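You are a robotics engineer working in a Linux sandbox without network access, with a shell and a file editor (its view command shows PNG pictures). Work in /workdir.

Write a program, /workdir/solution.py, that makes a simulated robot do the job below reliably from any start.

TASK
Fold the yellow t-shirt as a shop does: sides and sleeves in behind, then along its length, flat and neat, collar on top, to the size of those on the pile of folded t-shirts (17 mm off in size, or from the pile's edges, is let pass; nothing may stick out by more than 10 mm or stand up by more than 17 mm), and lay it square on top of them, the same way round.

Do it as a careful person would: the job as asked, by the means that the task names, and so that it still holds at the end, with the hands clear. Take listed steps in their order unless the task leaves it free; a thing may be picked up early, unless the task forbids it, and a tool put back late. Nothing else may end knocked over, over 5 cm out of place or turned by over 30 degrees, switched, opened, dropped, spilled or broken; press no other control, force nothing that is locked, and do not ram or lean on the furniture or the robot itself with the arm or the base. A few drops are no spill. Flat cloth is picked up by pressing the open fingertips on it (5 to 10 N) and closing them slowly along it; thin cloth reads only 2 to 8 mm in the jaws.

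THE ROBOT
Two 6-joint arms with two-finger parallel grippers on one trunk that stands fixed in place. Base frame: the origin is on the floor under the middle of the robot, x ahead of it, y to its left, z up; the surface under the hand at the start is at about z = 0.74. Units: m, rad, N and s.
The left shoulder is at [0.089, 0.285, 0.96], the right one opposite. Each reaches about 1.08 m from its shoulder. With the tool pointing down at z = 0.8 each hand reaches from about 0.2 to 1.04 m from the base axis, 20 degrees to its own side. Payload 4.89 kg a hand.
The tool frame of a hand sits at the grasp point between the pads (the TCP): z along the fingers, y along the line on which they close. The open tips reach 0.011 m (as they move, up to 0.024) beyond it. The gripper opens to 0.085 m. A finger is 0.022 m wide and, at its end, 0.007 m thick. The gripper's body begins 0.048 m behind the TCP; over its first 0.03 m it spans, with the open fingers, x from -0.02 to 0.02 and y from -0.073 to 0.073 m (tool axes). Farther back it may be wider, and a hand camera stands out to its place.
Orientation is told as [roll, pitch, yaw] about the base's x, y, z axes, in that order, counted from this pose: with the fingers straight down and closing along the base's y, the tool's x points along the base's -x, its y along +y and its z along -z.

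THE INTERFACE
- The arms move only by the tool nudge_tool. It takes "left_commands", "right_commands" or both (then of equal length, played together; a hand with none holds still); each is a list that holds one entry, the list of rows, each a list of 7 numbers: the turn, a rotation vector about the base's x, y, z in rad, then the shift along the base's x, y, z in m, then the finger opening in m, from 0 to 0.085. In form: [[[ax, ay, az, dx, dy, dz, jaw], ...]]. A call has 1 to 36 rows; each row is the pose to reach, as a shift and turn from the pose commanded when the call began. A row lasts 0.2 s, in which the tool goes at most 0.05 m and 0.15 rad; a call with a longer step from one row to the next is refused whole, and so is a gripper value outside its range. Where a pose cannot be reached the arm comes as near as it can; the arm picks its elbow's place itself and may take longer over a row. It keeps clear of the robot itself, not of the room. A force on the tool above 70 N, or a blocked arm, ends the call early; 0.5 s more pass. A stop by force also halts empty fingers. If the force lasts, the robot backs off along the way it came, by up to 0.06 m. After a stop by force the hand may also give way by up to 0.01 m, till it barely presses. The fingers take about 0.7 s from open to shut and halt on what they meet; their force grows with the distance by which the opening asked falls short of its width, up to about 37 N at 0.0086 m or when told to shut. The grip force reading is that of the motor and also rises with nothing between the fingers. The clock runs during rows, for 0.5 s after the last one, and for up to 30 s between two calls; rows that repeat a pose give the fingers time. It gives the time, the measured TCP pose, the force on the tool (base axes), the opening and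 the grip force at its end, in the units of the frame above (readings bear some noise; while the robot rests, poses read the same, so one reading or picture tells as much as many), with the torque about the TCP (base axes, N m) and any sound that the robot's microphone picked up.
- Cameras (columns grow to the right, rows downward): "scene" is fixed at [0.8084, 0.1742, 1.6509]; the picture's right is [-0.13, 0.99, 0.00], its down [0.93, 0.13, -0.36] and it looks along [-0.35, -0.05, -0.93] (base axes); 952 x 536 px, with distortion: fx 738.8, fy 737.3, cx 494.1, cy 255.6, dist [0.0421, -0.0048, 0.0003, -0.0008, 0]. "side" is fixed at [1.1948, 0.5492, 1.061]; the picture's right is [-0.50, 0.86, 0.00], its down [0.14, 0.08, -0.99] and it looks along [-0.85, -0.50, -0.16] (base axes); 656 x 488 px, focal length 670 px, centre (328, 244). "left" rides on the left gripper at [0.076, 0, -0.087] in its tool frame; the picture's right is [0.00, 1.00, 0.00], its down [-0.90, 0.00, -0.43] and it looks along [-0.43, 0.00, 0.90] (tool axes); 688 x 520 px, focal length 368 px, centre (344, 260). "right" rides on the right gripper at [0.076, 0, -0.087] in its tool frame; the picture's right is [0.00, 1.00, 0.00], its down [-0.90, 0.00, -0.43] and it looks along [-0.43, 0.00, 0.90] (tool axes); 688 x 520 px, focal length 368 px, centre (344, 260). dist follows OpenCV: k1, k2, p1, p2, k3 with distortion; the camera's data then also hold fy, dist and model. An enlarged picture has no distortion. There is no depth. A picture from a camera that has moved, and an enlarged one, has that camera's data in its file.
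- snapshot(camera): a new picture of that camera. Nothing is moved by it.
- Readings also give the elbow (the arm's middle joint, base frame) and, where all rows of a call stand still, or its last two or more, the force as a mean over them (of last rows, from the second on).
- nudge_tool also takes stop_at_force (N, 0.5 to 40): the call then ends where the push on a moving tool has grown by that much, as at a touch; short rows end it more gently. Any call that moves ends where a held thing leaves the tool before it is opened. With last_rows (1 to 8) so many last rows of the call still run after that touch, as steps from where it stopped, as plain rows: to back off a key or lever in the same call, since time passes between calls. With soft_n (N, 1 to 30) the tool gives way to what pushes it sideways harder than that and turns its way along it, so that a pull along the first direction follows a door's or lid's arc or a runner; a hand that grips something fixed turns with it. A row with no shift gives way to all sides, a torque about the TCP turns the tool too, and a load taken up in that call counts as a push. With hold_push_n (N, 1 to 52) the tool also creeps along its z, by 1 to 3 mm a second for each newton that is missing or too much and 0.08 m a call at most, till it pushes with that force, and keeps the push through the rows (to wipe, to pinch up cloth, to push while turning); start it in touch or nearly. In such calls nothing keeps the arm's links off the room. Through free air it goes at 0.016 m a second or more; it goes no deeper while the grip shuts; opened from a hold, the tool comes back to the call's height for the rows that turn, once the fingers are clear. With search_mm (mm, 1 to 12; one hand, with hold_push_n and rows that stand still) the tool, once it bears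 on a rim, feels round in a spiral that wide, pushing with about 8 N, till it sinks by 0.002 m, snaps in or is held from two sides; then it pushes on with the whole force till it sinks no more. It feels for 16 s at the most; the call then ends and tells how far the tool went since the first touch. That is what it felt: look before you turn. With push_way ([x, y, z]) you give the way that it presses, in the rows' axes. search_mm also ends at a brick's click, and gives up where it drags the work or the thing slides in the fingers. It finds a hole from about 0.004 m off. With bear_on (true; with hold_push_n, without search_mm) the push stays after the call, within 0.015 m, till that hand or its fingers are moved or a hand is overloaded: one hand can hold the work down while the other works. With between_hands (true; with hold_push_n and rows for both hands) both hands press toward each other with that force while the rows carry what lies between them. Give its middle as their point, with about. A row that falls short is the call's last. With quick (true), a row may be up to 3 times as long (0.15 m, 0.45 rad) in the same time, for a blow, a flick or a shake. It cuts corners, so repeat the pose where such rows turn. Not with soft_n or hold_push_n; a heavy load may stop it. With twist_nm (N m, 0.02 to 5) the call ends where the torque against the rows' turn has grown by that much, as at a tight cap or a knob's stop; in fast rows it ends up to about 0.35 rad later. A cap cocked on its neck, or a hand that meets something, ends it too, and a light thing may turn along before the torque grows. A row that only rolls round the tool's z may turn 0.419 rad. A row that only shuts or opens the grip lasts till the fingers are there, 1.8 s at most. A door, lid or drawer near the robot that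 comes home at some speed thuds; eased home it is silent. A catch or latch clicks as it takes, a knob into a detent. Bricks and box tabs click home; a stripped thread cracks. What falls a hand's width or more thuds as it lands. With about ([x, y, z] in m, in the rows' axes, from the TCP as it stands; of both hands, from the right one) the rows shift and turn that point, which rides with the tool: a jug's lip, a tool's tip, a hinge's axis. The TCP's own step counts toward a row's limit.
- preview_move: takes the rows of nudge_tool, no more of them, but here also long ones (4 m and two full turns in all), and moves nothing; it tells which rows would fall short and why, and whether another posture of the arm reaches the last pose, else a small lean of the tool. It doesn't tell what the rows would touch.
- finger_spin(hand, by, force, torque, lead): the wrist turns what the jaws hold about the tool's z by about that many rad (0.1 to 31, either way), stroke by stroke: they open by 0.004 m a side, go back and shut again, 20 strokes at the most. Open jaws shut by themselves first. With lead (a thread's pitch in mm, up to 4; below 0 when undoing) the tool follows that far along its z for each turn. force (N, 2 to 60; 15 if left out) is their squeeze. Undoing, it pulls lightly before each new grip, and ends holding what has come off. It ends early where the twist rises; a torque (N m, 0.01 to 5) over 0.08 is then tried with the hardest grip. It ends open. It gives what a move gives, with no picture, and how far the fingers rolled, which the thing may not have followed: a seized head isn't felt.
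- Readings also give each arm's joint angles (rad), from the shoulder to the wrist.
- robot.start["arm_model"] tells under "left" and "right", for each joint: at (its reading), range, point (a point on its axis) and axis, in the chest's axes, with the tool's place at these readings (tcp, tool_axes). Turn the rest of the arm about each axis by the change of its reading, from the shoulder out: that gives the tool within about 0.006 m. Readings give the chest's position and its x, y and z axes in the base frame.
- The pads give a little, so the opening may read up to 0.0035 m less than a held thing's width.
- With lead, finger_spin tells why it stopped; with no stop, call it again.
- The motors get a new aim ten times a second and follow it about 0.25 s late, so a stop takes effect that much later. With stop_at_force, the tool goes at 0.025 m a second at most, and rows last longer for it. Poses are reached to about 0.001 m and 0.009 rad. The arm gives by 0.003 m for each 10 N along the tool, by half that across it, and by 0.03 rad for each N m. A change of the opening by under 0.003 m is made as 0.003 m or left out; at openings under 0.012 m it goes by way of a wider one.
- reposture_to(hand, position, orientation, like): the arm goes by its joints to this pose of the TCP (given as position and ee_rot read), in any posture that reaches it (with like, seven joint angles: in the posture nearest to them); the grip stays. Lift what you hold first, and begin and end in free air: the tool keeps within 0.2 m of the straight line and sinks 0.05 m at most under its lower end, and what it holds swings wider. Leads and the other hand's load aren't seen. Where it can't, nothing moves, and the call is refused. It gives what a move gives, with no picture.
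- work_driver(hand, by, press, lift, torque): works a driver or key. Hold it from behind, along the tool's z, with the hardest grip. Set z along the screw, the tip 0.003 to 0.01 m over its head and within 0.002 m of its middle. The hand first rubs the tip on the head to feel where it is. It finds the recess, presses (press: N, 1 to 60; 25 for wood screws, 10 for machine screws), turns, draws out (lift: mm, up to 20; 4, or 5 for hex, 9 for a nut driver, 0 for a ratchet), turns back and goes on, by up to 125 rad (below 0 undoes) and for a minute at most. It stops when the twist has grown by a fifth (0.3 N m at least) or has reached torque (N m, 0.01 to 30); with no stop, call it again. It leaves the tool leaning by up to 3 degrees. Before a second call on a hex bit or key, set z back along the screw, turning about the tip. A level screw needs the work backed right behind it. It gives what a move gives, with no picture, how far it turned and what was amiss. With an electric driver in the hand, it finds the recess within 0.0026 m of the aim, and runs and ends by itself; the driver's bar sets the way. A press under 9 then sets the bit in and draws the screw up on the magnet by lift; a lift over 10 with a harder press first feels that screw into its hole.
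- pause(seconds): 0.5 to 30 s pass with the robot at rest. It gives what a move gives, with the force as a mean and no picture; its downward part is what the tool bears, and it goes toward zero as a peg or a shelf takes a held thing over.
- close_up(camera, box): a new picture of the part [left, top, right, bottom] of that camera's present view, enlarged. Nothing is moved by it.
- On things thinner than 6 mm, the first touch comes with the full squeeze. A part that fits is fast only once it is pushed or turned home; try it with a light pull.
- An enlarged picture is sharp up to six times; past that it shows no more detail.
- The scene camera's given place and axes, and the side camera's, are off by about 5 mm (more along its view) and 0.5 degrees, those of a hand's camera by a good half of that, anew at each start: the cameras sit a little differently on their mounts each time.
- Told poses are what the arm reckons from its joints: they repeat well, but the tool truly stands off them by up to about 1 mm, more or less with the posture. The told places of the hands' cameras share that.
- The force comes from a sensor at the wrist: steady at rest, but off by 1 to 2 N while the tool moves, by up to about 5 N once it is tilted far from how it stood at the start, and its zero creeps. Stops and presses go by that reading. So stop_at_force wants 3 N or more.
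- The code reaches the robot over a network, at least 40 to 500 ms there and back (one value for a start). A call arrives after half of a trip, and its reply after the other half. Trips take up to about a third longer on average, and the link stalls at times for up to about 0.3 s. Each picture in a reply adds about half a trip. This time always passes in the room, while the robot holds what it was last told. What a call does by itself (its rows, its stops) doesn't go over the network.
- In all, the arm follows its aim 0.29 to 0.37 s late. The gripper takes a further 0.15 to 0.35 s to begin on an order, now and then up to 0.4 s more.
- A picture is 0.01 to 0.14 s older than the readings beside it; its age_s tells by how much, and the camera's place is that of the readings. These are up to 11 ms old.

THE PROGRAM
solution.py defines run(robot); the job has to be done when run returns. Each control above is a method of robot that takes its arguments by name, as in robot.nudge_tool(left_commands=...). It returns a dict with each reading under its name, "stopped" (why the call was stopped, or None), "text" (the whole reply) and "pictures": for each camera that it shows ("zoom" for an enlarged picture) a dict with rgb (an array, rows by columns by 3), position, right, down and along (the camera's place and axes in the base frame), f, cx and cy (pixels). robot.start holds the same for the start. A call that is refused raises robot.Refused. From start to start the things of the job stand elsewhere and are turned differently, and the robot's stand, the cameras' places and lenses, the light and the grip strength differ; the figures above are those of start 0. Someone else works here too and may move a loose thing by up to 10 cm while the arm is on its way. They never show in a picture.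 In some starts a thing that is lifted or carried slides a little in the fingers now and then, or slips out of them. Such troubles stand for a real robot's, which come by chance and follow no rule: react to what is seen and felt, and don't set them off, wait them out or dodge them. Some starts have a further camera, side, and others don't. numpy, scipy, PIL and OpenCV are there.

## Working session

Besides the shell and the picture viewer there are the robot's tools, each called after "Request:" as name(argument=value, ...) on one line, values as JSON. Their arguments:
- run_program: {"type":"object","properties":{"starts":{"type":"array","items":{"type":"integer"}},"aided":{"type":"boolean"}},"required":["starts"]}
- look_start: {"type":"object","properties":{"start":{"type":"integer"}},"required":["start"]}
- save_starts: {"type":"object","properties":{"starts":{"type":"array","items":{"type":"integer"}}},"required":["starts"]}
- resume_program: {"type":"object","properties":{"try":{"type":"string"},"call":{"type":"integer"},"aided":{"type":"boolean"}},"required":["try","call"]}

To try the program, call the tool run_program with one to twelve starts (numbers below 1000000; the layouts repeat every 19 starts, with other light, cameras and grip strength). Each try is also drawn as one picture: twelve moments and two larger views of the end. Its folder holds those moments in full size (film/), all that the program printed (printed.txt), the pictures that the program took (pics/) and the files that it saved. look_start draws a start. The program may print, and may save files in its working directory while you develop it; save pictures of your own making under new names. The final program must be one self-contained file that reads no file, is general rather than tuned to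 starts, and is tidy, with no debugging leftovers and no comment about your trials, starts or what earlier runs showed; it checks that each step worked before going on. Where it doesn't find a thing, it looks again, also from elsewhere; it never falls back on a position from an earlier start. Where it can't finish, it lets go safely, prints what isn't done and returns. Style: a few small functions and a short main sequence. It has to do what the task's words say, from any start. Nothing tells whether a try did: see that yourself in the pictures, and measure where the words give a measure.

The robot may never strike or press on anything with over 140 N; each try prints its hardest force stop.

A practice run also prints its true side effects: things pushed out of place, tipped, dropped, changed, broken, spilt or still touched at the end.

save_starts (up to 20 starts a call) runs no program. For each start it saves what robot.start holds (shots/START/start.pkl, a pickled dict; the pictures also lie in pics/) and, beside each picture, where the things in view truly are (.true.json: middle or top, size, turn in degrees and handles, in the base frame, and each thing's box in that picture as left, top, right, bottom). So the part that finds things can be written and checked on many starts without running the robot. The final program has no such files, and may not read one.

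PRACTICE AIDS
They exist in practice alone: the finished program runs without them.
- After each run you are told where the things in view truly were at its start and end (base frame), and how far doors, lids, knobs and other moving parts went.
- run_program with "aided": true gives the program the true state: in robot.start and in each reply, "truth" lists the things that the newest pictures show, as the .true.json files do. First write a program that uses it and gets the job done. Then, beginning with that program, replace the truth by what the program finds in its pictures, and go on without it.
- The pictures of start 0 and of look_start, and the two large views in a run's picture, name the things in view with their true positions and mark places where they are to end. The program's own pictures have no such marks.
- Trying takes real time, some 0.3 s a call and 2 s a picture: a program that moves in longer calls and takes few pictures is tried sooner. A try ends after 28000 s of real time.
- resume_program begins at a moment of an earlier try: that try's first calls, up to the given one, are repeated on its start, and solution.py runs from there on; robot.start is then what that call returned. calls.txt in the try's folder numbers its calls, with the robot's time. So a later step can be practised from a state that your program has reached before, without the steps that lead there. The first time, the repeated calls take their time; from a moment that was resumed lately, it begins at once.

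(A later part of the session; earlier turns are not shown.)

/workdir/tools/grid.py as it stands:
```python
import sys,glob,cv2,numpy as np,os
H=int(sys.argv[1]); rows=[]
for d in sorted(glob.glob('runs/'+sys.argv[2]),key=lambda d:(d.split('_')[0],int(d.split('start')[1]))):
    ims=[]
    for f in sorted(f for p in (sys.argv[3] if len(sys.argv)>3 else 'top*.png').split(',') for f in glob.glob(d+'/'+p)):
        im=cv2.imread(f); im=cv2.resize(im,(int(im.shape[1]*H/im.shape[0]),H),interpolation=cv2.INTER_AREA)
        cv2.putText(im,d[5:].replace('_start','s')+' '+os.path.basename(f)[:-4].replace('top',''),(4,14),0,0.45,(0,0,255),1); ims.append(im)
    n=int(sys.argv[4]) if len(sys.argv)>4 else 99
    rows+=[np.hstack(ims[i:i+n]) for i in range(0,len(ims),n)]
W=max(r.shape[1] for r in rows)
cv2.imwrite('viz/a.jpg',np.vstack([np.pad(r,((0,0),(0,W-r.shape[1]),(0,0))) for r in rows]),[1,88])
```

```bash
cd /workdir && cat tools/hooks.py tools/exp.py solution.py tools/last.sh tools/mock3.py; cat runs/027_start2/solution.py | head -80
```

```text
import sys,time,os,re,json; sys.path.insert(0,'/workdir')
import numpy as np, cv2, main
from main import *
def say(*a):
    with open('log.txt','a') as f: print(*a,file=f)
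main.print=lambda *a:say('   PRINT',*a)
def start_no(): return int(re.findall(r'start(\d+)',os.getcwd())[-1])
def start_data(i=None):
    import pickle
    return pickle.load(open(f'/workdir/shots/{(start_no() if i is None else i)%19}/start.pkl','rb'))
def saved_table(i=None):
    s=start_data(i); return Table([s['pictures'][c] for c in ('scene','left','right')])
S=SimpleNamespace(n=0,k=0,truth={},t0=time.time(),arms=None)
def keep(r):
    for t in (r.get('truth') or []): S.truth[t['name']]=t
def truth(name):
    for n,t in S.truth.items():
        if name in n: return t
def caller():
    f=sys._getframe(2); out=[]
    while f and len(out)<6:
        n=f.f_code.co_name
        if n not in('play','move','picture','<lambda>','call','run','<genexpr>','<listcomp>','<module>','wrapped') and not n.startswith('_'): out.append(n)
        f=f.f_back
    return '<'.join(out[:3])
class Logged:
    def __init__(s,r):
        s.r=r; s.start=r.start; s.Refused=r.Refused; keep(r.start); say('begin',time.ctime())
    def __getattr__(s,name):
        def call(**kw):
            r=getattr(s.r,name)(**kw); S.n+=1; keep(r); t=truth('yellow')
            if name=='nudge_tool':
                say(f"[{S.n} t={r.get('clock')} w={time.time()-S.t0:.0f}] {caller()}",*[f"| {h[0]} {r[h+'_position']} F{r[h+'_force']} j{r[h+'_gripper_width']}" for h in HANDS if h+'_commands' in kw],(r.get('stopped') or '')[:110])
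            else: say(f'[{S.n}] {name}',kw,caller())
            if t and name!='nudge_tool': say('      K',t.get('own_corners'),'n',t.get('neck'),'top',t['top_z'],'open',t.get('lies_open'),'c',t.get('centre'))
            return r
        return call
def save(name,rgb):
    S.k+=1; cv2.imwrite(f'top{S.k:02d}_{name}.png',rgb[...,::-1])
def px(grid,z):
    a=(z-grid[0,0]); return int(round(dot(a,grid[0,1]-grid[0,0])/abs(grid[0,1]-grid[0,0])**2)),int(round(dot(a,grid[1,0]-grid[0,0])/abs(grid[1,0]-grid[0,0])**2))
def wrap(owner,name,after=None,before=None):
    f=getattr(owner,name)
    def wrapped(*a,**k):
        if before: before(*a,**k)
        r=f(*a,**k)
        if after: after(r,*a,**k)
        return r
    setattr(owner,name,wrapped)
def _shirt(r,s,view,grid,patch,before=None):
    im=view.copy()
    for q,m in list(zip(s.neck+s.up*PATTERN.points,s.met))[::3]: cv2.circle(im,px(grid,q),2,(0,255,0) if m>.5 else (255,0,0),-1)
    cv2.putText(im,'%d %s'%(s.match,'ok' if s.lies_flat() else ''),(90,1070),0,1.3,(0,255,255),2)
    save('shirt',im[380:,40:720])
    say('   SHIRT area %.3f up %s score %.0f'%(s.area,s.face_up,s.match),{p:(round(float(s.shows(p,1)),2),round(float(s.shows(p,-1)),2)) for p in ('neck','shoulder','sleeve','cuff','armpit','side','hem')})
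wrap(Shirt,'__init__',_shirt)
def _seen(r,*a,**k): S.view,S.grid=r[:2]
wrap(main,'see_yellow',_seen)
def _arms(r,s,*a): S.arms=s
wrap(Arms,'__init__',_arms)
def _plan(arms,plan):
    t=arms.table; say('   PLAN cost %.2f end %s forward %.0f grips'%(plan.cost,np.round(t.local(plan.end),3),np.degrees(np.angle(np.conj(plan.forward/t.along)))),{h:(complex(np.round(t.local(plane(q)),3)),q[3:6].round(2).tolist()) for h,q in plan.grips.items()})
wrap(main,'lay_out',before=_plan)
def _slide(arms,place,along,goal,turn,level): say('   SLIDE',np.round(arms.table.local(place),2),np.round(arms.table.local(goal),2),round(turn,2))
wrap(main,'slide',before=_slide)
def _pinch(arms,grips,out): say('   PINCH',{h:(complex(np.round(arms.table.local(plane(q)),3)),'lean %.2f'%length(q[4:6])) for h,q in grips.items()})
wrap(main,'pinch',before=_pinch)
def _pile(p,arms): S.pile=p; say('   PILE',np.round(p.centre,3),'local',np.round(arms.table.local(p.centre),3),'yaw %.1f size %.3f %.3f h %.3f'%(np.degrees(np.angle(p.up/1j)),p.length,p.width,p.height))
wrap(main,'see_pile',_pile)
def show_box(b,name,other=None):
    c=b if other is None else other
    g=c.centre+c.up*np.add.outer(np.arange(1,-1,-1/250),1j*np.arange(1,-1,-1/250))*(0.24 if b.length>0.3 else 0.16)
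    rows,cols=(((g-S.grid[0,0])/(e-S.grid[0,0])).real.astype(np.float32) for e in (S.grid[1,0],S.grid[0,1]))
    im=cv2.remap(S.view,cols,rows,cv2.INTER_CUBIC)
    for x,col in ((b,(0,255,0)),(other,(255,0,0))):
        if x is not None: cv2.polylines(im,[np.array([px(g,x.place(a*x.length/2+1j*k*x.width/2)) for a,k in ((1,1),(1,-1),(-1,-1),(-1,1))])],True,col,1)
    t=truth('yellow'); top=t['top_z'] if t else 0
    cv2.putText(im,'%.0fx%.0f out %.0f top %.0f'%(1000*b.length,1000*b.width,1000*b.sticks_out(),1000*(top-.74)),(5,490),0,0.9,(0,0,255),2)
    save(name,im); say('   BOX',name,'%.3f x %.3f'%(b.length,b.width),'extent',np.round([b.outline.real.min(),b.outline.imag.min(),b.outline.imag.max()],3),'top %.3f'%top,'local',np.round(S.arms.table.local(b.centre),3))
wrap(main,'fold_sides',lambda r,*a:show_box(r,'strip'))
wrap(main,'fold_length',lambda r,*a:show_box(r,'bundle'))
def _misfit(r,b,p):
    show_box(b,'onpile',p); say('   RESULT off (up,side) mm',np.round(1000*(b.centre-p.centre)/p.up,1),'turn %.1f'%np.degrees(np.angle(b.up/p.up)),'misfit %.0f'%(1000*r))
wrap(main,'misfit',_misfit)
def why(arms,paths,start=None):
    rows=timed(start or arms.aim,paths); B={}; out={}
    for h in HANDS:
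        span,roll,B[h]=posture(h,rows[h])
        out[h]=dict(span=span.max().round(3),roll=abs(roll).max().round(2),wall=(TABLE_DEPTH-arms.table.local(plane(B[h])).imag-RADII).min().round(3),table=((B[h][:,5:,2]-RADII[5:]).min()-TABLE_Z).round(3))
    ap=length(B['left'][:,:,None]-B['right'][:,None])-RADII[:,None]-RADII
    return {h:{k:float(v) for k,v in o.items()} for h,o in out.items()},float(ap.min().round(3)),[int(i) for i in np.unravel_index(ap.argmin(),ap.shape)]
def _easiest(r,arms,options):
    if r is None:
        rest={h:rest_pose(arms,h) for h in HANDS}; say('   NO OPTION of',len(options))
        for o in sorted(options,key=lambda o:o[0])[:4]: say('   WHY',list(o[1]),why(arms,{h:p[1:] for h,p in o[1].items()},{**rest,**{h:p[0] for h,p in o[1].items()}}))
wrap(main,'easiest',_easiest)
_move=Arms.move
def move(s,paths,*a,**k):
    try: return _move(s,paths,*a,**k)
    except Setback as e:
        if 'no room' in str(e): say('   NOROOM',caller(),why(s,paths),'from',{h:s.aim[h].round(2).tolist() for h in HANDS},'now %.3f'%clearance(s.pose,s.table),'to',{h:p[-1].round(2).tolist() for h,p in paths.items()})
        raise
Arms.move=move
main.watch=lambda arms,place,name:side_at(arms.robot,place,0.79,0.17,name)
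def side_at(robot,place,z,size=0.22,name='side'):
    p=start_data()['pictures'].get('side')
    if p is None: return
    c,r=project(p,space(np.array([place]),z)); w=p['f']*size/length(space(place,z)-p['position']); H,W=p['rgb'].shape[:2]
    box=[int(np.clip(c[0]-w,0,W-20)),int(np.clip(r[0]-w*.75,0,H-20)),int(np.clip(c[0]+w,20,W)),int(np.clip(r[0]+w*.75,20,H))]
    try: save('v'+name,robot.close_up(camera='side',box=box)['pictures']['zoom']['rgb'])
    except robot.Refused as e: say('refused',e)
def sweep(pictures,grid,low,high,step=0.0015,win=7):
    hs=np.arange(low,high,step); score=[]
    for h in hs:
        V=[]
        for p in pictures:
            g=cv2.remap(p['rgb'].astype(np.float32).sum(2),*project(p,space(grid,TABLE_Z+h)),cv2.INTER_LINEAR)
            g=cv2.GaussianBlur(g,(0,0),0.8)-cv2.GaussianBlur(g,(0,0),3); V.append(g/np.sqrt(cv2.GaussianBlur(g*g,(0,0),win/2)+0.3))
        score.append(cv2.GaussianBlur(sum(a*b for a,b in zip(V,V[1:])),(0,0),win/2))
    score=np.array(score); return hs[score.argmax(0)],score.max(0)/(len(pictures)-1)
from hooks import *
def top(arms,name=''):
    arms.robot.snapshot(camera='side'); t=truth('yellow'); say('   TOP',name,round(1000*(t['top_z']-.74)))
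def marks(name,b):
    t=truth('yellow'); P=np.array(t['own_corners']+[t['neck']]); z=(plane(P)-b.centre)/b.up
    say('   MARKS',name,*['%s(%.0f,%.0f,%.0f)'%(n,1000*w.real,1000*w.imag,1000*(h-.74)) for n,w,h in zip('hem hem cuff cuff neck'.split(),z,P[:,2])])
def look(arms,up,h,name,other=None):
    b=Box(main.see_yellow(arms,h)[2],up); show_box(b,name,other); marks(name,b); return b
def result(arms,pile,name='onpile'):
    b=Box(main.see_yellow(arms,pile.height+.022)[2],pile.up); main.misfit(b,pile); marks(name,b); main.watch(arms,pile.centre,name); return b
def resume(robot):
    robot=Logged(robot); arms=Arms(robot,saved_table()); return arms
def piles(name):
    say('   PILES',name,[(n.split()[1],t.get('centre'),t.get('turn_deg',t.get('turn'))) for n,t in S.truth.items() if 'folded' in n])
def tow(arms,bundle,pile,climb,bite=.04,scoop=.5,ahead_=.025,speed=.045,lean=lambda s:.1+s,pat=True,balance=-.015,peek=None):
    main.SCOOP=scoop
    hand = nearest_hand(pile.centre)
    side = 1j * np.sign(dot(1j * pile.up, arms.table.along))
    heading, way = bundle.up * side, pile.up * side
    end, options = pile.place(balance + (bundle.width / 2 - ahead_) * side), []
    for ahead in (1j * heading, -1j * heading):
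        closing = main.scooping_rows(hand, bundle.edge_toward(side, balance), heading, ahead, bite)
        c = [pose(end - short * way, height, closing[0][3] + np.angle(way / heading), -lean(short) * way) for short, height in climb]
        options.append((0, {hand: closing + [moved(closing[-1], 0.02 * heading, 0.015)] + c}))
    path = main.easiest(arms, options)[1][hand]
    main.pinch(arms, {hand: path[0]}, {hand: path[1:len(closing)]})
    if peek:
        arms.move({hand: path[len(closing):-peek]}, speed); main.watch(arms,plane(arms.aim[hand]),'mid'); arms.move({hand: path[-peek:]}, speed)
    else: arms.move({hand: path[len(closing):]}, speed)
    main.watch(arms,pile.centre,'down')
    let_go(arms, {hand: 0.02 * way}); main.watch(arms, pile.centre, "landed"); top(arms,'landed')
    if pat: main.pat(arms, end + 0.005 * way, pile.up, pile.height + 0.006, 0.05)
def cached(robot):
    import pickle
    arms=resume(robot); st=start_no(); pile=pickle.load(open(f'/tmp/pile{st}.pkl','rb')); f=f'/tmp/bundle{st}.pkl'
    if not os.path.exists(f): pickle.dump(look(arms,pile.up,.018,'before'),open(f,'wb'))
    return arms,pile,pickle.load(open(f,'rb'))
def scoop_rows(hand,edge,outward,ahead,bite,high,gap=.012,drift=0.):
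    rows=[]
    ops=np.r_[np.linspace(bite+gap,.013,6),.0105,.009]
    for k,opening in enumerate(ops):
        jaw=opening*(opening>.012); tilt=np.arcsin(high/(opening+.007))
        closing, fingers = space(-outward * np.cos(tilt), np.sin(tilt)), space(-outward * np.sin(tilt), -np.cos(tilt))
        tip = space(edge - (bite+drift*k/7) * outward, high - 0.002) + fingertip_shortfall(opening) * fingers - opening / 2 * closing
        rows.append(pose(plane(tip), tip[2], yaw_of(hand, edge, ahead), -tilt * outward, jaw))
    return rows
def tow2(arms,bundle,pile,climb,bite=.022,high=.008,ahead_=.012,speed=.045,lean=lambda s:.1+s,pat=True,at=0.,balance=-.015,peek=None,drift=0.):
    hand = nearest_hand(pile.centre)
    side = 1j * np.sign(dot(1j * pile.up, arms.table.along))
    heading, way = bundle.up * side, pile.up * side
    pull=pile.up*unit(.13*side+at-balance)
    end, options = pile.place(at + (bundle.width / 2 - ahead_) * side), []
    for ahead in (1j * heading, -1j * heading):
        closing = scoop_rows(hand, bundle.edge_toward(side, at), heading, ahead, bite,high,drift=drift)
        c = [pose(end - short * pull, height, closing[0][3] + np.angle(way / heading), -lean(short) * way) for short, height in climb]
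        options.append((0, {hand: closing + [moved(closing[-1], 0.02 * heading, 0.015)] + c}))
    path = main.easiest(arms, options)[1][hand]
    main.pinch(arms, {hand: path[0]}, {hand: path[1:len(closing)]})
    if peek:
        arms.move({hand: path[len(closing):-peek]}, speed); main.watch(arms,plane(arms.aim[hand]),'mid'); arms.move({hand: path[-peek:]}, speed)
    else: arms.move({hand: path[len(closing):]}, speed)
    main.watch(arms,pile.centre,'down')
    let_go(arms, {hand: 0.02 * way}); main.watch(arms, pile.centre, "landed"); top(arms,'landed')
    if pat: main.pat(arms, end - 0.01 * way, pile.up, pile.height + 0.006, 0.05)
def stroke(arms,place,along,shift,level,opening=.05,push=3):
    hand=nearest_hand(place); pads=1j*along*np.sign(dot(1j*along,place-BASE[hand]))
    q=main.resting(hand,place,pads,level,opening); main.press(arms,hand,moved(q,rise=-.004),push)
    arms.move({hand:[moved(arms.aim[hand],shift)]},.006,hold_push_n=push)
    arms.move({hand:[moved(arms.aim[hand],rise=.07)]},.02)
import sys; sys.path.insert(0,'/workdir/tools')
from exp import *
def run(robot):
    arms,pile,b=cached(robot)
    tow2(arms,b,pile,[(.21,.075),(.17,.102),(.12,.109),(.07,.109),(.03,.092),(0,.058)],at=.0,ahead_=.008,bite=.02,pat=False)
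    way=1j*pile.up
    result(arms,pile)
    stroke(arms,pile.place(-.06-.06j),pile.up,-.014*way,pile.height+.008); result(arms,pile)
    stroke(arms,pile.place(.02-.06j),pile.up,-.014*way,pile.height+.008); result(arms,pile)
    main.pat(arms,pile.place(-.06+.065j),pile.up,pile.height+.006,.05); top(arms)
    main.pat(arms,pile.place(.02+.065j),pile.up,pile.height+.006,.05); top(arms)
    result(arms,pile); piles('end')
cd /workdir; date; d=$(ls -d runs/0* | tail -1); echo $d; grep -v "   K \|snapshot\|survey\|close_up\|look_down\|^begin\|travel" $d/log.txt | cut -c1-${1:-150}; python3 tools/grid.py ${2:-330} "$(basename $d)" 'top*.png' 5
"""dry run with a synthetic cloth: python3 tools/mock3.py START..."""
import sys,os,pickle,glob,json,time; sys.path[:0]=['/workdir/tools','/workdir']
import numpy as np, cv2
from mock2 import Mock,R0
import solution, hooks; from hooks import *
G=np.add.outer(np.arange(-0.1,1.4,0.001),1j*np.arange(-1,1,0.001))
def look(im,z): return cv2.remap(im,((z.imag+1)*1000).astype(np.float32),((z.real+0.1)*1000).astype(np.float32),cv2.INTER_NEAREST)
def poly(z): return cv2.fillPoly(np.zeros(G.shape,np.uint8),[np.c_[(z.imag+1)*1000,(z.real+.1)*1000].round().astype(np.int32)],1)
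half=np.array([z for _,z in HALF_OUTLINE]); OUT=np.r_[half,np.conj(half[::-1])]
W=SimpleNamespace()
def flat(neck,up,face): W.mask=poly(neck+up*OUT); W.face=face; W.print=neck-0.15*up; W.h=0.003; W.heap=None
class M(Mock):
    def snapshot(s,camera):
        if camera not in HANDS: return dict(s.st)
        R=s.R[camera]; pos=s.p[camera]+R@[0.076,0,-0.087]
        p=dict(position=pos,right=R@[0,1,0],down=R@[-.9026,0,-.4305],along=R@[-.4305,0,.9026],f=368,cx=344,cy=260)
        c,r=np.meshgrid(np.arange(688),np.arange(520)); d=p['along']+((c-344)/368)[...,None]*p['right']+((r-260)/368)[...,None]*p['down']
        hit=lambda h:plane(pos+d*((TABLE_Z+h-pos[2])/np.minimum(d[...,2],-1e-3))[...,None])
        im=np.full((520,688,3),(190,185,175),np.uint8)
        z=hit(0.033); on=look(W.pile,z)>0; im[on]=(60,90,170); im[on&(abs(z-W.pc)<0.03)]=(200,60,60)
        z=hit(W.h); on=look(W.mask,z)>0; im[on]=(220,170,40)
        if W.face: im[on&(abs(z-W.print)<0.03)]=(30,60,160)
        p['rgb']=im; return dict(s.st,pictures={camera:p})
def laid(r,arms,plan):
    if plan.body is None:
        k=np.argmin([abs(plane(q)-W.cuff) for q in plan.grips.values()]); sg=SIDE[list(plan.grips)[k]]
        cuff=plan.end+sg*0.25*plan.turned
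        for side in (1,-1):
            a,b=mirrored(CUFF_TOP,side),mirrored(HEM_CORNER,-side)
            up=-sg*plan.turned/unit(b-a); neck=cuff-up*a
            if dot(neck-plan.end,plan.forward)<0: break
        flat(neck,up,side*W.sg>0); W.mask*=(dot(G-plan.end,plan.forward)<0.02)
    else: flat(plan.end+0.085*plan.forward,plan.forward,not W.face)
def planned(r,arms,edges,crease,square,*a): W.crease=crease
def slid(r,arms,place,along,goal,turn,level): W.mask=look(W.mask,(G-goal)*np.exp(-1j*turn)+place); W.print=goal+(W.print-place)*np.exp(1j*turn); W.heap=W.heap and (W.heap[0],goal+(W.heap[1]-place)*np.exp(1j*turn),W.heap[2]); W.cuff=goal+(W.cuff-place)*np.exp(1j*turn)
wrap(main,'plan_fold',planned); wrap(main,'slide',slid)
def folded(r,arms,plan):
    crease,square=W.crease,plan[3]
    if len(plan[1])==1 and not W.__dict__.pop('half',0): W.half=1; W.mask=W.mask*((dot(G-crease,square)<0)|(abs(G-plane(list(plan[1].values())[0][0]))>0.17)).astype(np.uint8)
    else:
        keep=dot(G-crease,square)<0; W.mask=(W.mask|look(W.mask,G-2*dot(G-crease,square)*square))*keep.astype(np.uint8)
def stacked(r,arms,bundle,pile,*a,**k): W.mask=look(W.mask,(G-pile.centre)/pile.up*bundle.up+bundle.centre); W.h=.05
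wrap(main,'lay_out',laid); wrap(main,'fold',folded); wrap(main,'stack',stacked)
for st in map(int,sys.argv[1:]):
    d=f'/tmp/runs/999_start{st}'; os.makedirs(d,exist_ok=True); os.chdir(d); os.system('rm -f *'); S.k=S.n=0; np.random.seed(st); W.sg=1 if st%38<19 else -1
    seen=pickle.load(open(f'/workdir/runs/025_start{st%19}/seen.pkl','rb')); P=seen['pile']; W.pile=poly(P.points); W.pc=P.centre
    W.mask=poly(seen['shirt'][2].points); W.face=False; W.h=0.003; W.print=0; W.heap=None
    m=M(st,[]); t=time.time()
    real=main.see_shirt; first=[1]
    def see(arms,before=None):
        r=real(arms,before)
        if first:
            first.clear(); r=Shirt(*seen['shirt']); a,b=max(combinations(r.corners(),2),key=lambda ab:abs(ab[0][0]-ab[1][0])+ab[0][2]+ab[1][2]); W.cuff=min((a[0],b[0]),key=lambda z:S.arms.table.local(z).real)
            return r
        return r
    main.see_shirt=see; solution.run(m); main.see_shirt=real
    print('=====',st,'clock',m.st['clock'],'cpu %.0f'%(time.time()-t),flush=True); os.system(r'grep -v "^\[" log.txt | grep -v "   K " | grep -v "^begin" | sed "s/{.neck.*//" | cut -c1-260')
import sys; sys.path.insert(0,'/workdir/tools')
from hooks import *
def top(arms):
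    arms.robot.snapshot(camera='side'); t=truth('yellow'); say('   TOP',round(1000*(t['top_z']-.74)))
def look(arms,up,h,name,other=None):
    b=Box(main.see_yellow(arms,h)[2],up); show_box(b,name,other); return b
def run(robot):
    st=start_no()
    main.SCOOP={2:.008,21:.5,3:.011,13:.65,6:.008}.get(st,.5)
    if st in (2,3,6): main.SIDE_BITE=.018; main.FIRST_BITE=.026
    if st in (21,13): main.FORCE_SLIDE.append(1)
    else: main.FORCE_SLIDE.clear()
    robot=Logged(robot)
    arms = Arms(robot, Table([robot.start["pictures"][camera] for camera in ("scene", *HANDS)]))
    with recovering(arms):
        pile = main.see_pile(arms)
        shirt = main.spread(arms, pile)
        strip = main.fold_sides(arms, shirt, pile)
        bundle = main.fold_length(arms, strip, pile)
        main.watch(arms,bundle.centre,'bundle')
        for d in (0.075,0.11,0.145):
            main.pat(arms,bundle.place(bundle.length/2-d),1j*bundle.up,0.008,0.045); top(arms)
        bundle=look(arms,bundle.up,.018,'patted')
        main.watch(arms,bundle.centre,'patted')
        pile = main.see_pile(arms)
        bundle=main.line_up(arms,bundle,pile); show_box(bundle,'lined')
        main.stack(arms, bundle, pile)
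        for k in range(2):
            b=Box(main.see_yellow(arms, pile.height + 0.025)[2], pile.up); main.misfit(b,pile)
            main.watch(arms,pile.centre,'onpile')
            if k==0: main.slide(arms,b.centre,b.up,pile.centre,np.angle(pile.up/b.up),pile.height+.01)
```

```bash
cd /workdir && ls runs | tr '\n' ' '; cat tools/chain.py tools/marks.py tools/sumlog.sh tools/grid.py tools/tops.py tools/relief.py; nproc; free -g
```

```text
002_start0 003_start0 003_start1 003_start14 003_start18 003_start2 003_start3 003_start4 003_start5 003_start6 003_start7 003_start8 003_start9 004_start0 004_start1 004_start15 004_start2 004_start3 004_start4 005_start0 005_start1 005_start15 005_start2 005_start3 005_start4 006_start3 007_start3 008_start3 009_start3 010_start3 011_start0 011_start1 011_start3 011_start4 011_start5 011_start6 012_start0 013_start0 014_start0 015_start0 016_start0 017_start0 017_start19 017_start22 017_start3 017_start38 017_start41 018_start0 018_start1 018_start14 018_start15 018_start19 018_start38 019_start0 019_start1 019_start14 019_start15 019_start19 019_start38 020_start15 021_start15 022_start15 023_start15 024_start0 024_start1 024_start10 024_start11 024_start2 024_start3 024_start4 024_start5 024_start6 024_start7 024_start8 024_start9 025_start10 025_start12 025_start13 025_start18 025_start2 025_start3 025_start4 025_start5 025_start6 025_start7 025_start8 025_start9 026_start10 026_start12 026_start13 026_start2 026_start3 026_start4 027_start13 027_start2 027_start21 027_start3 027_start6 027_start8 028_start27 028_start46 028_start8 029_start2 030_start2 031_start2 032_start2 033_start2 034_start2 035_start2 """chain.py 'runglob' -> flat shirt, first fold, strip, bundle, onpile per run"""
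import sys,glob,cv2,numpy as np,os,re
H=int(sys.argv[2]) if len(sys.argv)>2 else 300; rows=[]
for d in sorted([d for g in sys.argv[1].split(',') for d in glob.glob('runs/'+g)],key=lambda d:(d.split('_')[0],int(d.split('start')[1]))):
    fs=sorted(glob.glob(d+'/top*.png')); k=[i for i,f in enumerate(fs) if 'strip' in f]
    if not k: continue
    k=k[-1]; flat=[i for i,f in enumerate(fs[:k]) if 'flat' in f]
    pick=[fs[flat[-1]] if flat else fs[k-3],fs[k-2],fs[k]]+[f for f in fs[k:] if re.search(r'\d_bundle',f)][-1:]+[f for f in fs[k:] if re.search(r'\d_onpile',f)][-1:]
    ims=[]
    for f in pick:
        im=cv2.imread(f)
        if 'shirt' in f: im=im[:620,:640]
        im=cv2.resize(im,(H,H),interpolation=cv2.INTER_AREA); cv2.putText(im,d[5:].replace('_start','s')+' '+os.path.basename(f)[3:-4],(4,14),0,0.45,(0,0,255),1); ims.append(im)
    rows.append(np.hstack(ims))
W=max(r.shape[1] for r in rows)
cv2.imwrite('viz/a.jpg',np.vstack([np.pad(r,((0,0),(0,W-r.shape[1]),(0,0))) for r in rows]),[1,88])
"""marks.py 'runglob': true marks in the frame of each logged box"""
import sys,glob,re; sys.path.insert(0,'/workdir/tools')
from hooks import *
for d in sorted(glob.glob('runs/'+sys.argv[1])):
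    t=saved_table(int(d.split('start')[1])); print(d)
    for l in open(d+'/log.txt'):
        if l.startswith('      K'): K=eval(l[8:l.index(' n ')]); N=eval(l[l.index(' n ')+3:l.index(' top')])
        m=re.match(r'   BOX (\S+) (\S+) x (\S+) .*top (\S+) local (\S+)',l)
        if m and m[1]!='strip':
            c=t.place(complex(m[5])); P=np.array(K+[N]); z=plane(P); up=unit(z[4]-c)
            up=1j*unit(z[0]-z[1]); up*=np.sign(dot(up,z[4]-c))
            print('  %-7s %s x %s'%(m[1],m[2],m[3]),*['%s(%.0f,%.0f,%.0f)'%(n,1000*w.real,1000*w.imag,1000*(h-.74)) for n,w,h in zip('hem hem cuff cuff neck'.split(),(z-c)/up,P[:,2])])
for d in $(ls -d runs/$1_start* | sort -t t -k3 -n); do echo "== $d $(grep -o 'w=[0-9]*' $d/log.txt | tail -1)"; grep -v "^\[\|   K \|^begin\|WHY" $d/log.txt | grep "${2:-.}" | sed "s/{.neck.*//; s/ grips.*//" | cut -c1-200; done
import sys,glob,cv2,numpy as np,os
H=int(sys.argv[1]); rows=[]
for d in sorted(glob.glob('runs/'+sys.argv[2]),key=lambda d:(d.split('_')[0],int(d.split('start')[1]))):
    ims=[]
    for f in sorted(f for p in (sys.argv[3] if len(sys.argv)>3 else 'top*.png').split(',') for f in glob.glob(d+'/'+p)):
        im=cv2.imread(f); im=cv2.resize(im,(int(im.shape[1]*H/im.shape[0]),H),interpolation=cv2.INTER_AREA)
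        cv2.putText(im,d[5:].replace('_start','s')+' '+os.path.basename(f)[:-4].replace('top',''),(4,14),0,0.45,(0,0,255),1); ims.append(im)
    n=int(sys.argv[4]) if len(sys.argv)>4 else 99
    rows+=[np.hstack(ims[i:i+n]) for i in range(0,len(ims),n)]
W=max(r.shape[1] for r in rows)
cv2.imwrite('viz/a.jpg',np.vstack([np.pad(r,((0,0),(0,W-r.shape[1]),(0,0))) for r in rows]),[1,88])
import sys,glob; sys.path.insert(0,'/workdir/tools')
import cv2,numpy as np,os
H=int(sys.argv[1]); n=int(sys.argv[3]); ims=[]
for pat in sys.argv[2].split(','):
  for f in sorted(glob.glob('runs/'+pat)):
    im=cv2.imread(f); im=cv2.resize(im,(int(im.shape[1]*H/im.shape[0]),H),interpolation=cv2.INTER_AREA)
    t=f.split('/'); cv2.putText(im,t[1].replace('_start','s')+' '+os.path.basename(f)[:-4],(4,14),0,0.5,(0,0,255),1); ims.append(im)
R=[np.hstack(ims[i:i+n]) for i in range(0,len(ims),n)]; W=max(r.shape[1] for r in R)
cv2.imwrite('viz/a.jpg',np.vstack([np.pad(r,((0,0),(0,W-r.shape[1]),(0,0))) for r in R]),[1,88])
"""relief.py 'runglob' 'boxname,..' -> viz/a.jpg : stereo relief of each logged BOX"""
import sys,glob,re; sys.path.insert(0,'/workdir/tools')
from hooks import *
from geo import loadpic
def groups(d):
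    files=[f for f in sorted(glob.glob(d+'/pics/*.png')) if re.search('(left|right).png',f) and '/000_' not in f]
    k=0; out=[]
    for l in open(d+'/log.txt'):
        if re.search(r"snapshot \{'camera': '(left|right)",l): k+=1
        m=re.match(r'   BOX (\S+) .*top (\S+) local (\S+)',l)
        if m: out.append((m[1],float(m[2]),complex(m[3]),files[:k]))
    return out
def relief(pics,grid,low,high):
    hs=np.arange(low,high,0.001); score=[]
    for h in hs:
        V=[]
        for p in pics:
            g=cv2.remap(p['rgb'].astype(np.float32).sum(2),*project(p,space(grid,TABLE_Z+h)),cv2.INTER_LINEAR)
            g=cv2.GaussianBlur(g,(0,0),0.9)-cv2.GaussianBlur(g,(0,0),3); V.append(g/np.sqrt(cv2.GaussianBlur(g*g,(0,0),4)+0.3))
        score.append(cv2.GaussianBlur(sum(a*b for a,b in combinations(V,2)),(0,0),4))
    score=np.array(score); return hs[score.argmax(0)],score.max(0)
if __name__=='__main__':
  rows=[]
  for d in sorted(glob.glob('runs/'+sys.argv[1])):
    t=saved_table(int(d.split('start')[1])); row=[]
    for name,top,loc,files in groups(d):
        if name not in sys.argv[2].split(','): continue
        n=2 if name=='strip' else 3
        pics=[loadpic(f) for f in files[-n:]]; base=.042 if name=='onpile' else 0
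        R=.24 if name=='strip' else .16
        grid=t.place(loc+np.add.outer(np.arange(R,-R,-.001),1j*np.arange(-R,R,.001)))
        H,S_=relief(pics,grid,base-.005,base+.06); view=top_view(pics,grid,base+.02); m=is_yellow(view)
        im=cv2.applyColorMap(np.clip((H-base)/.05*255,0,255).astype(np.uint8),cv2.COLORMAP_JET); im[~m]=0
        me=cv2.erode(m.astype(np.uint8),np.ones((15,15)))>0
        cv2.putText(im,'%s %s top %.0f'%(d[5:].replace('_start','s'),name,1000*(top-.74-base)),(2,14),0,.5,(255,255,255),1)
        cv2.putText(im,'med %.0f p90 %.0f'%tuple(1000*(np.percentile(H[me],[50,90])-base)),(2,im.shape[0]-6),0,.5,(255,255,255),1)
        row+= [cv2.resize(x,(280,280),interpolation=cv2.INTER_AREA) for x in (view[...,::-1],im)]
    if row: rows.append(np.hstack(row))
  W=max(r.shape[1] for r in rows); cv2.imwrite('viz/a.jpg',np.vstack([np.pad(r,((0,0),(0,W-r.shape[1]),(0,0))) for r in rows]),[1,88])
2
               total        used        free      shared  buff/cache   available
Mem:               3           0           3           0           0           3
Swap:              0           0           0
```

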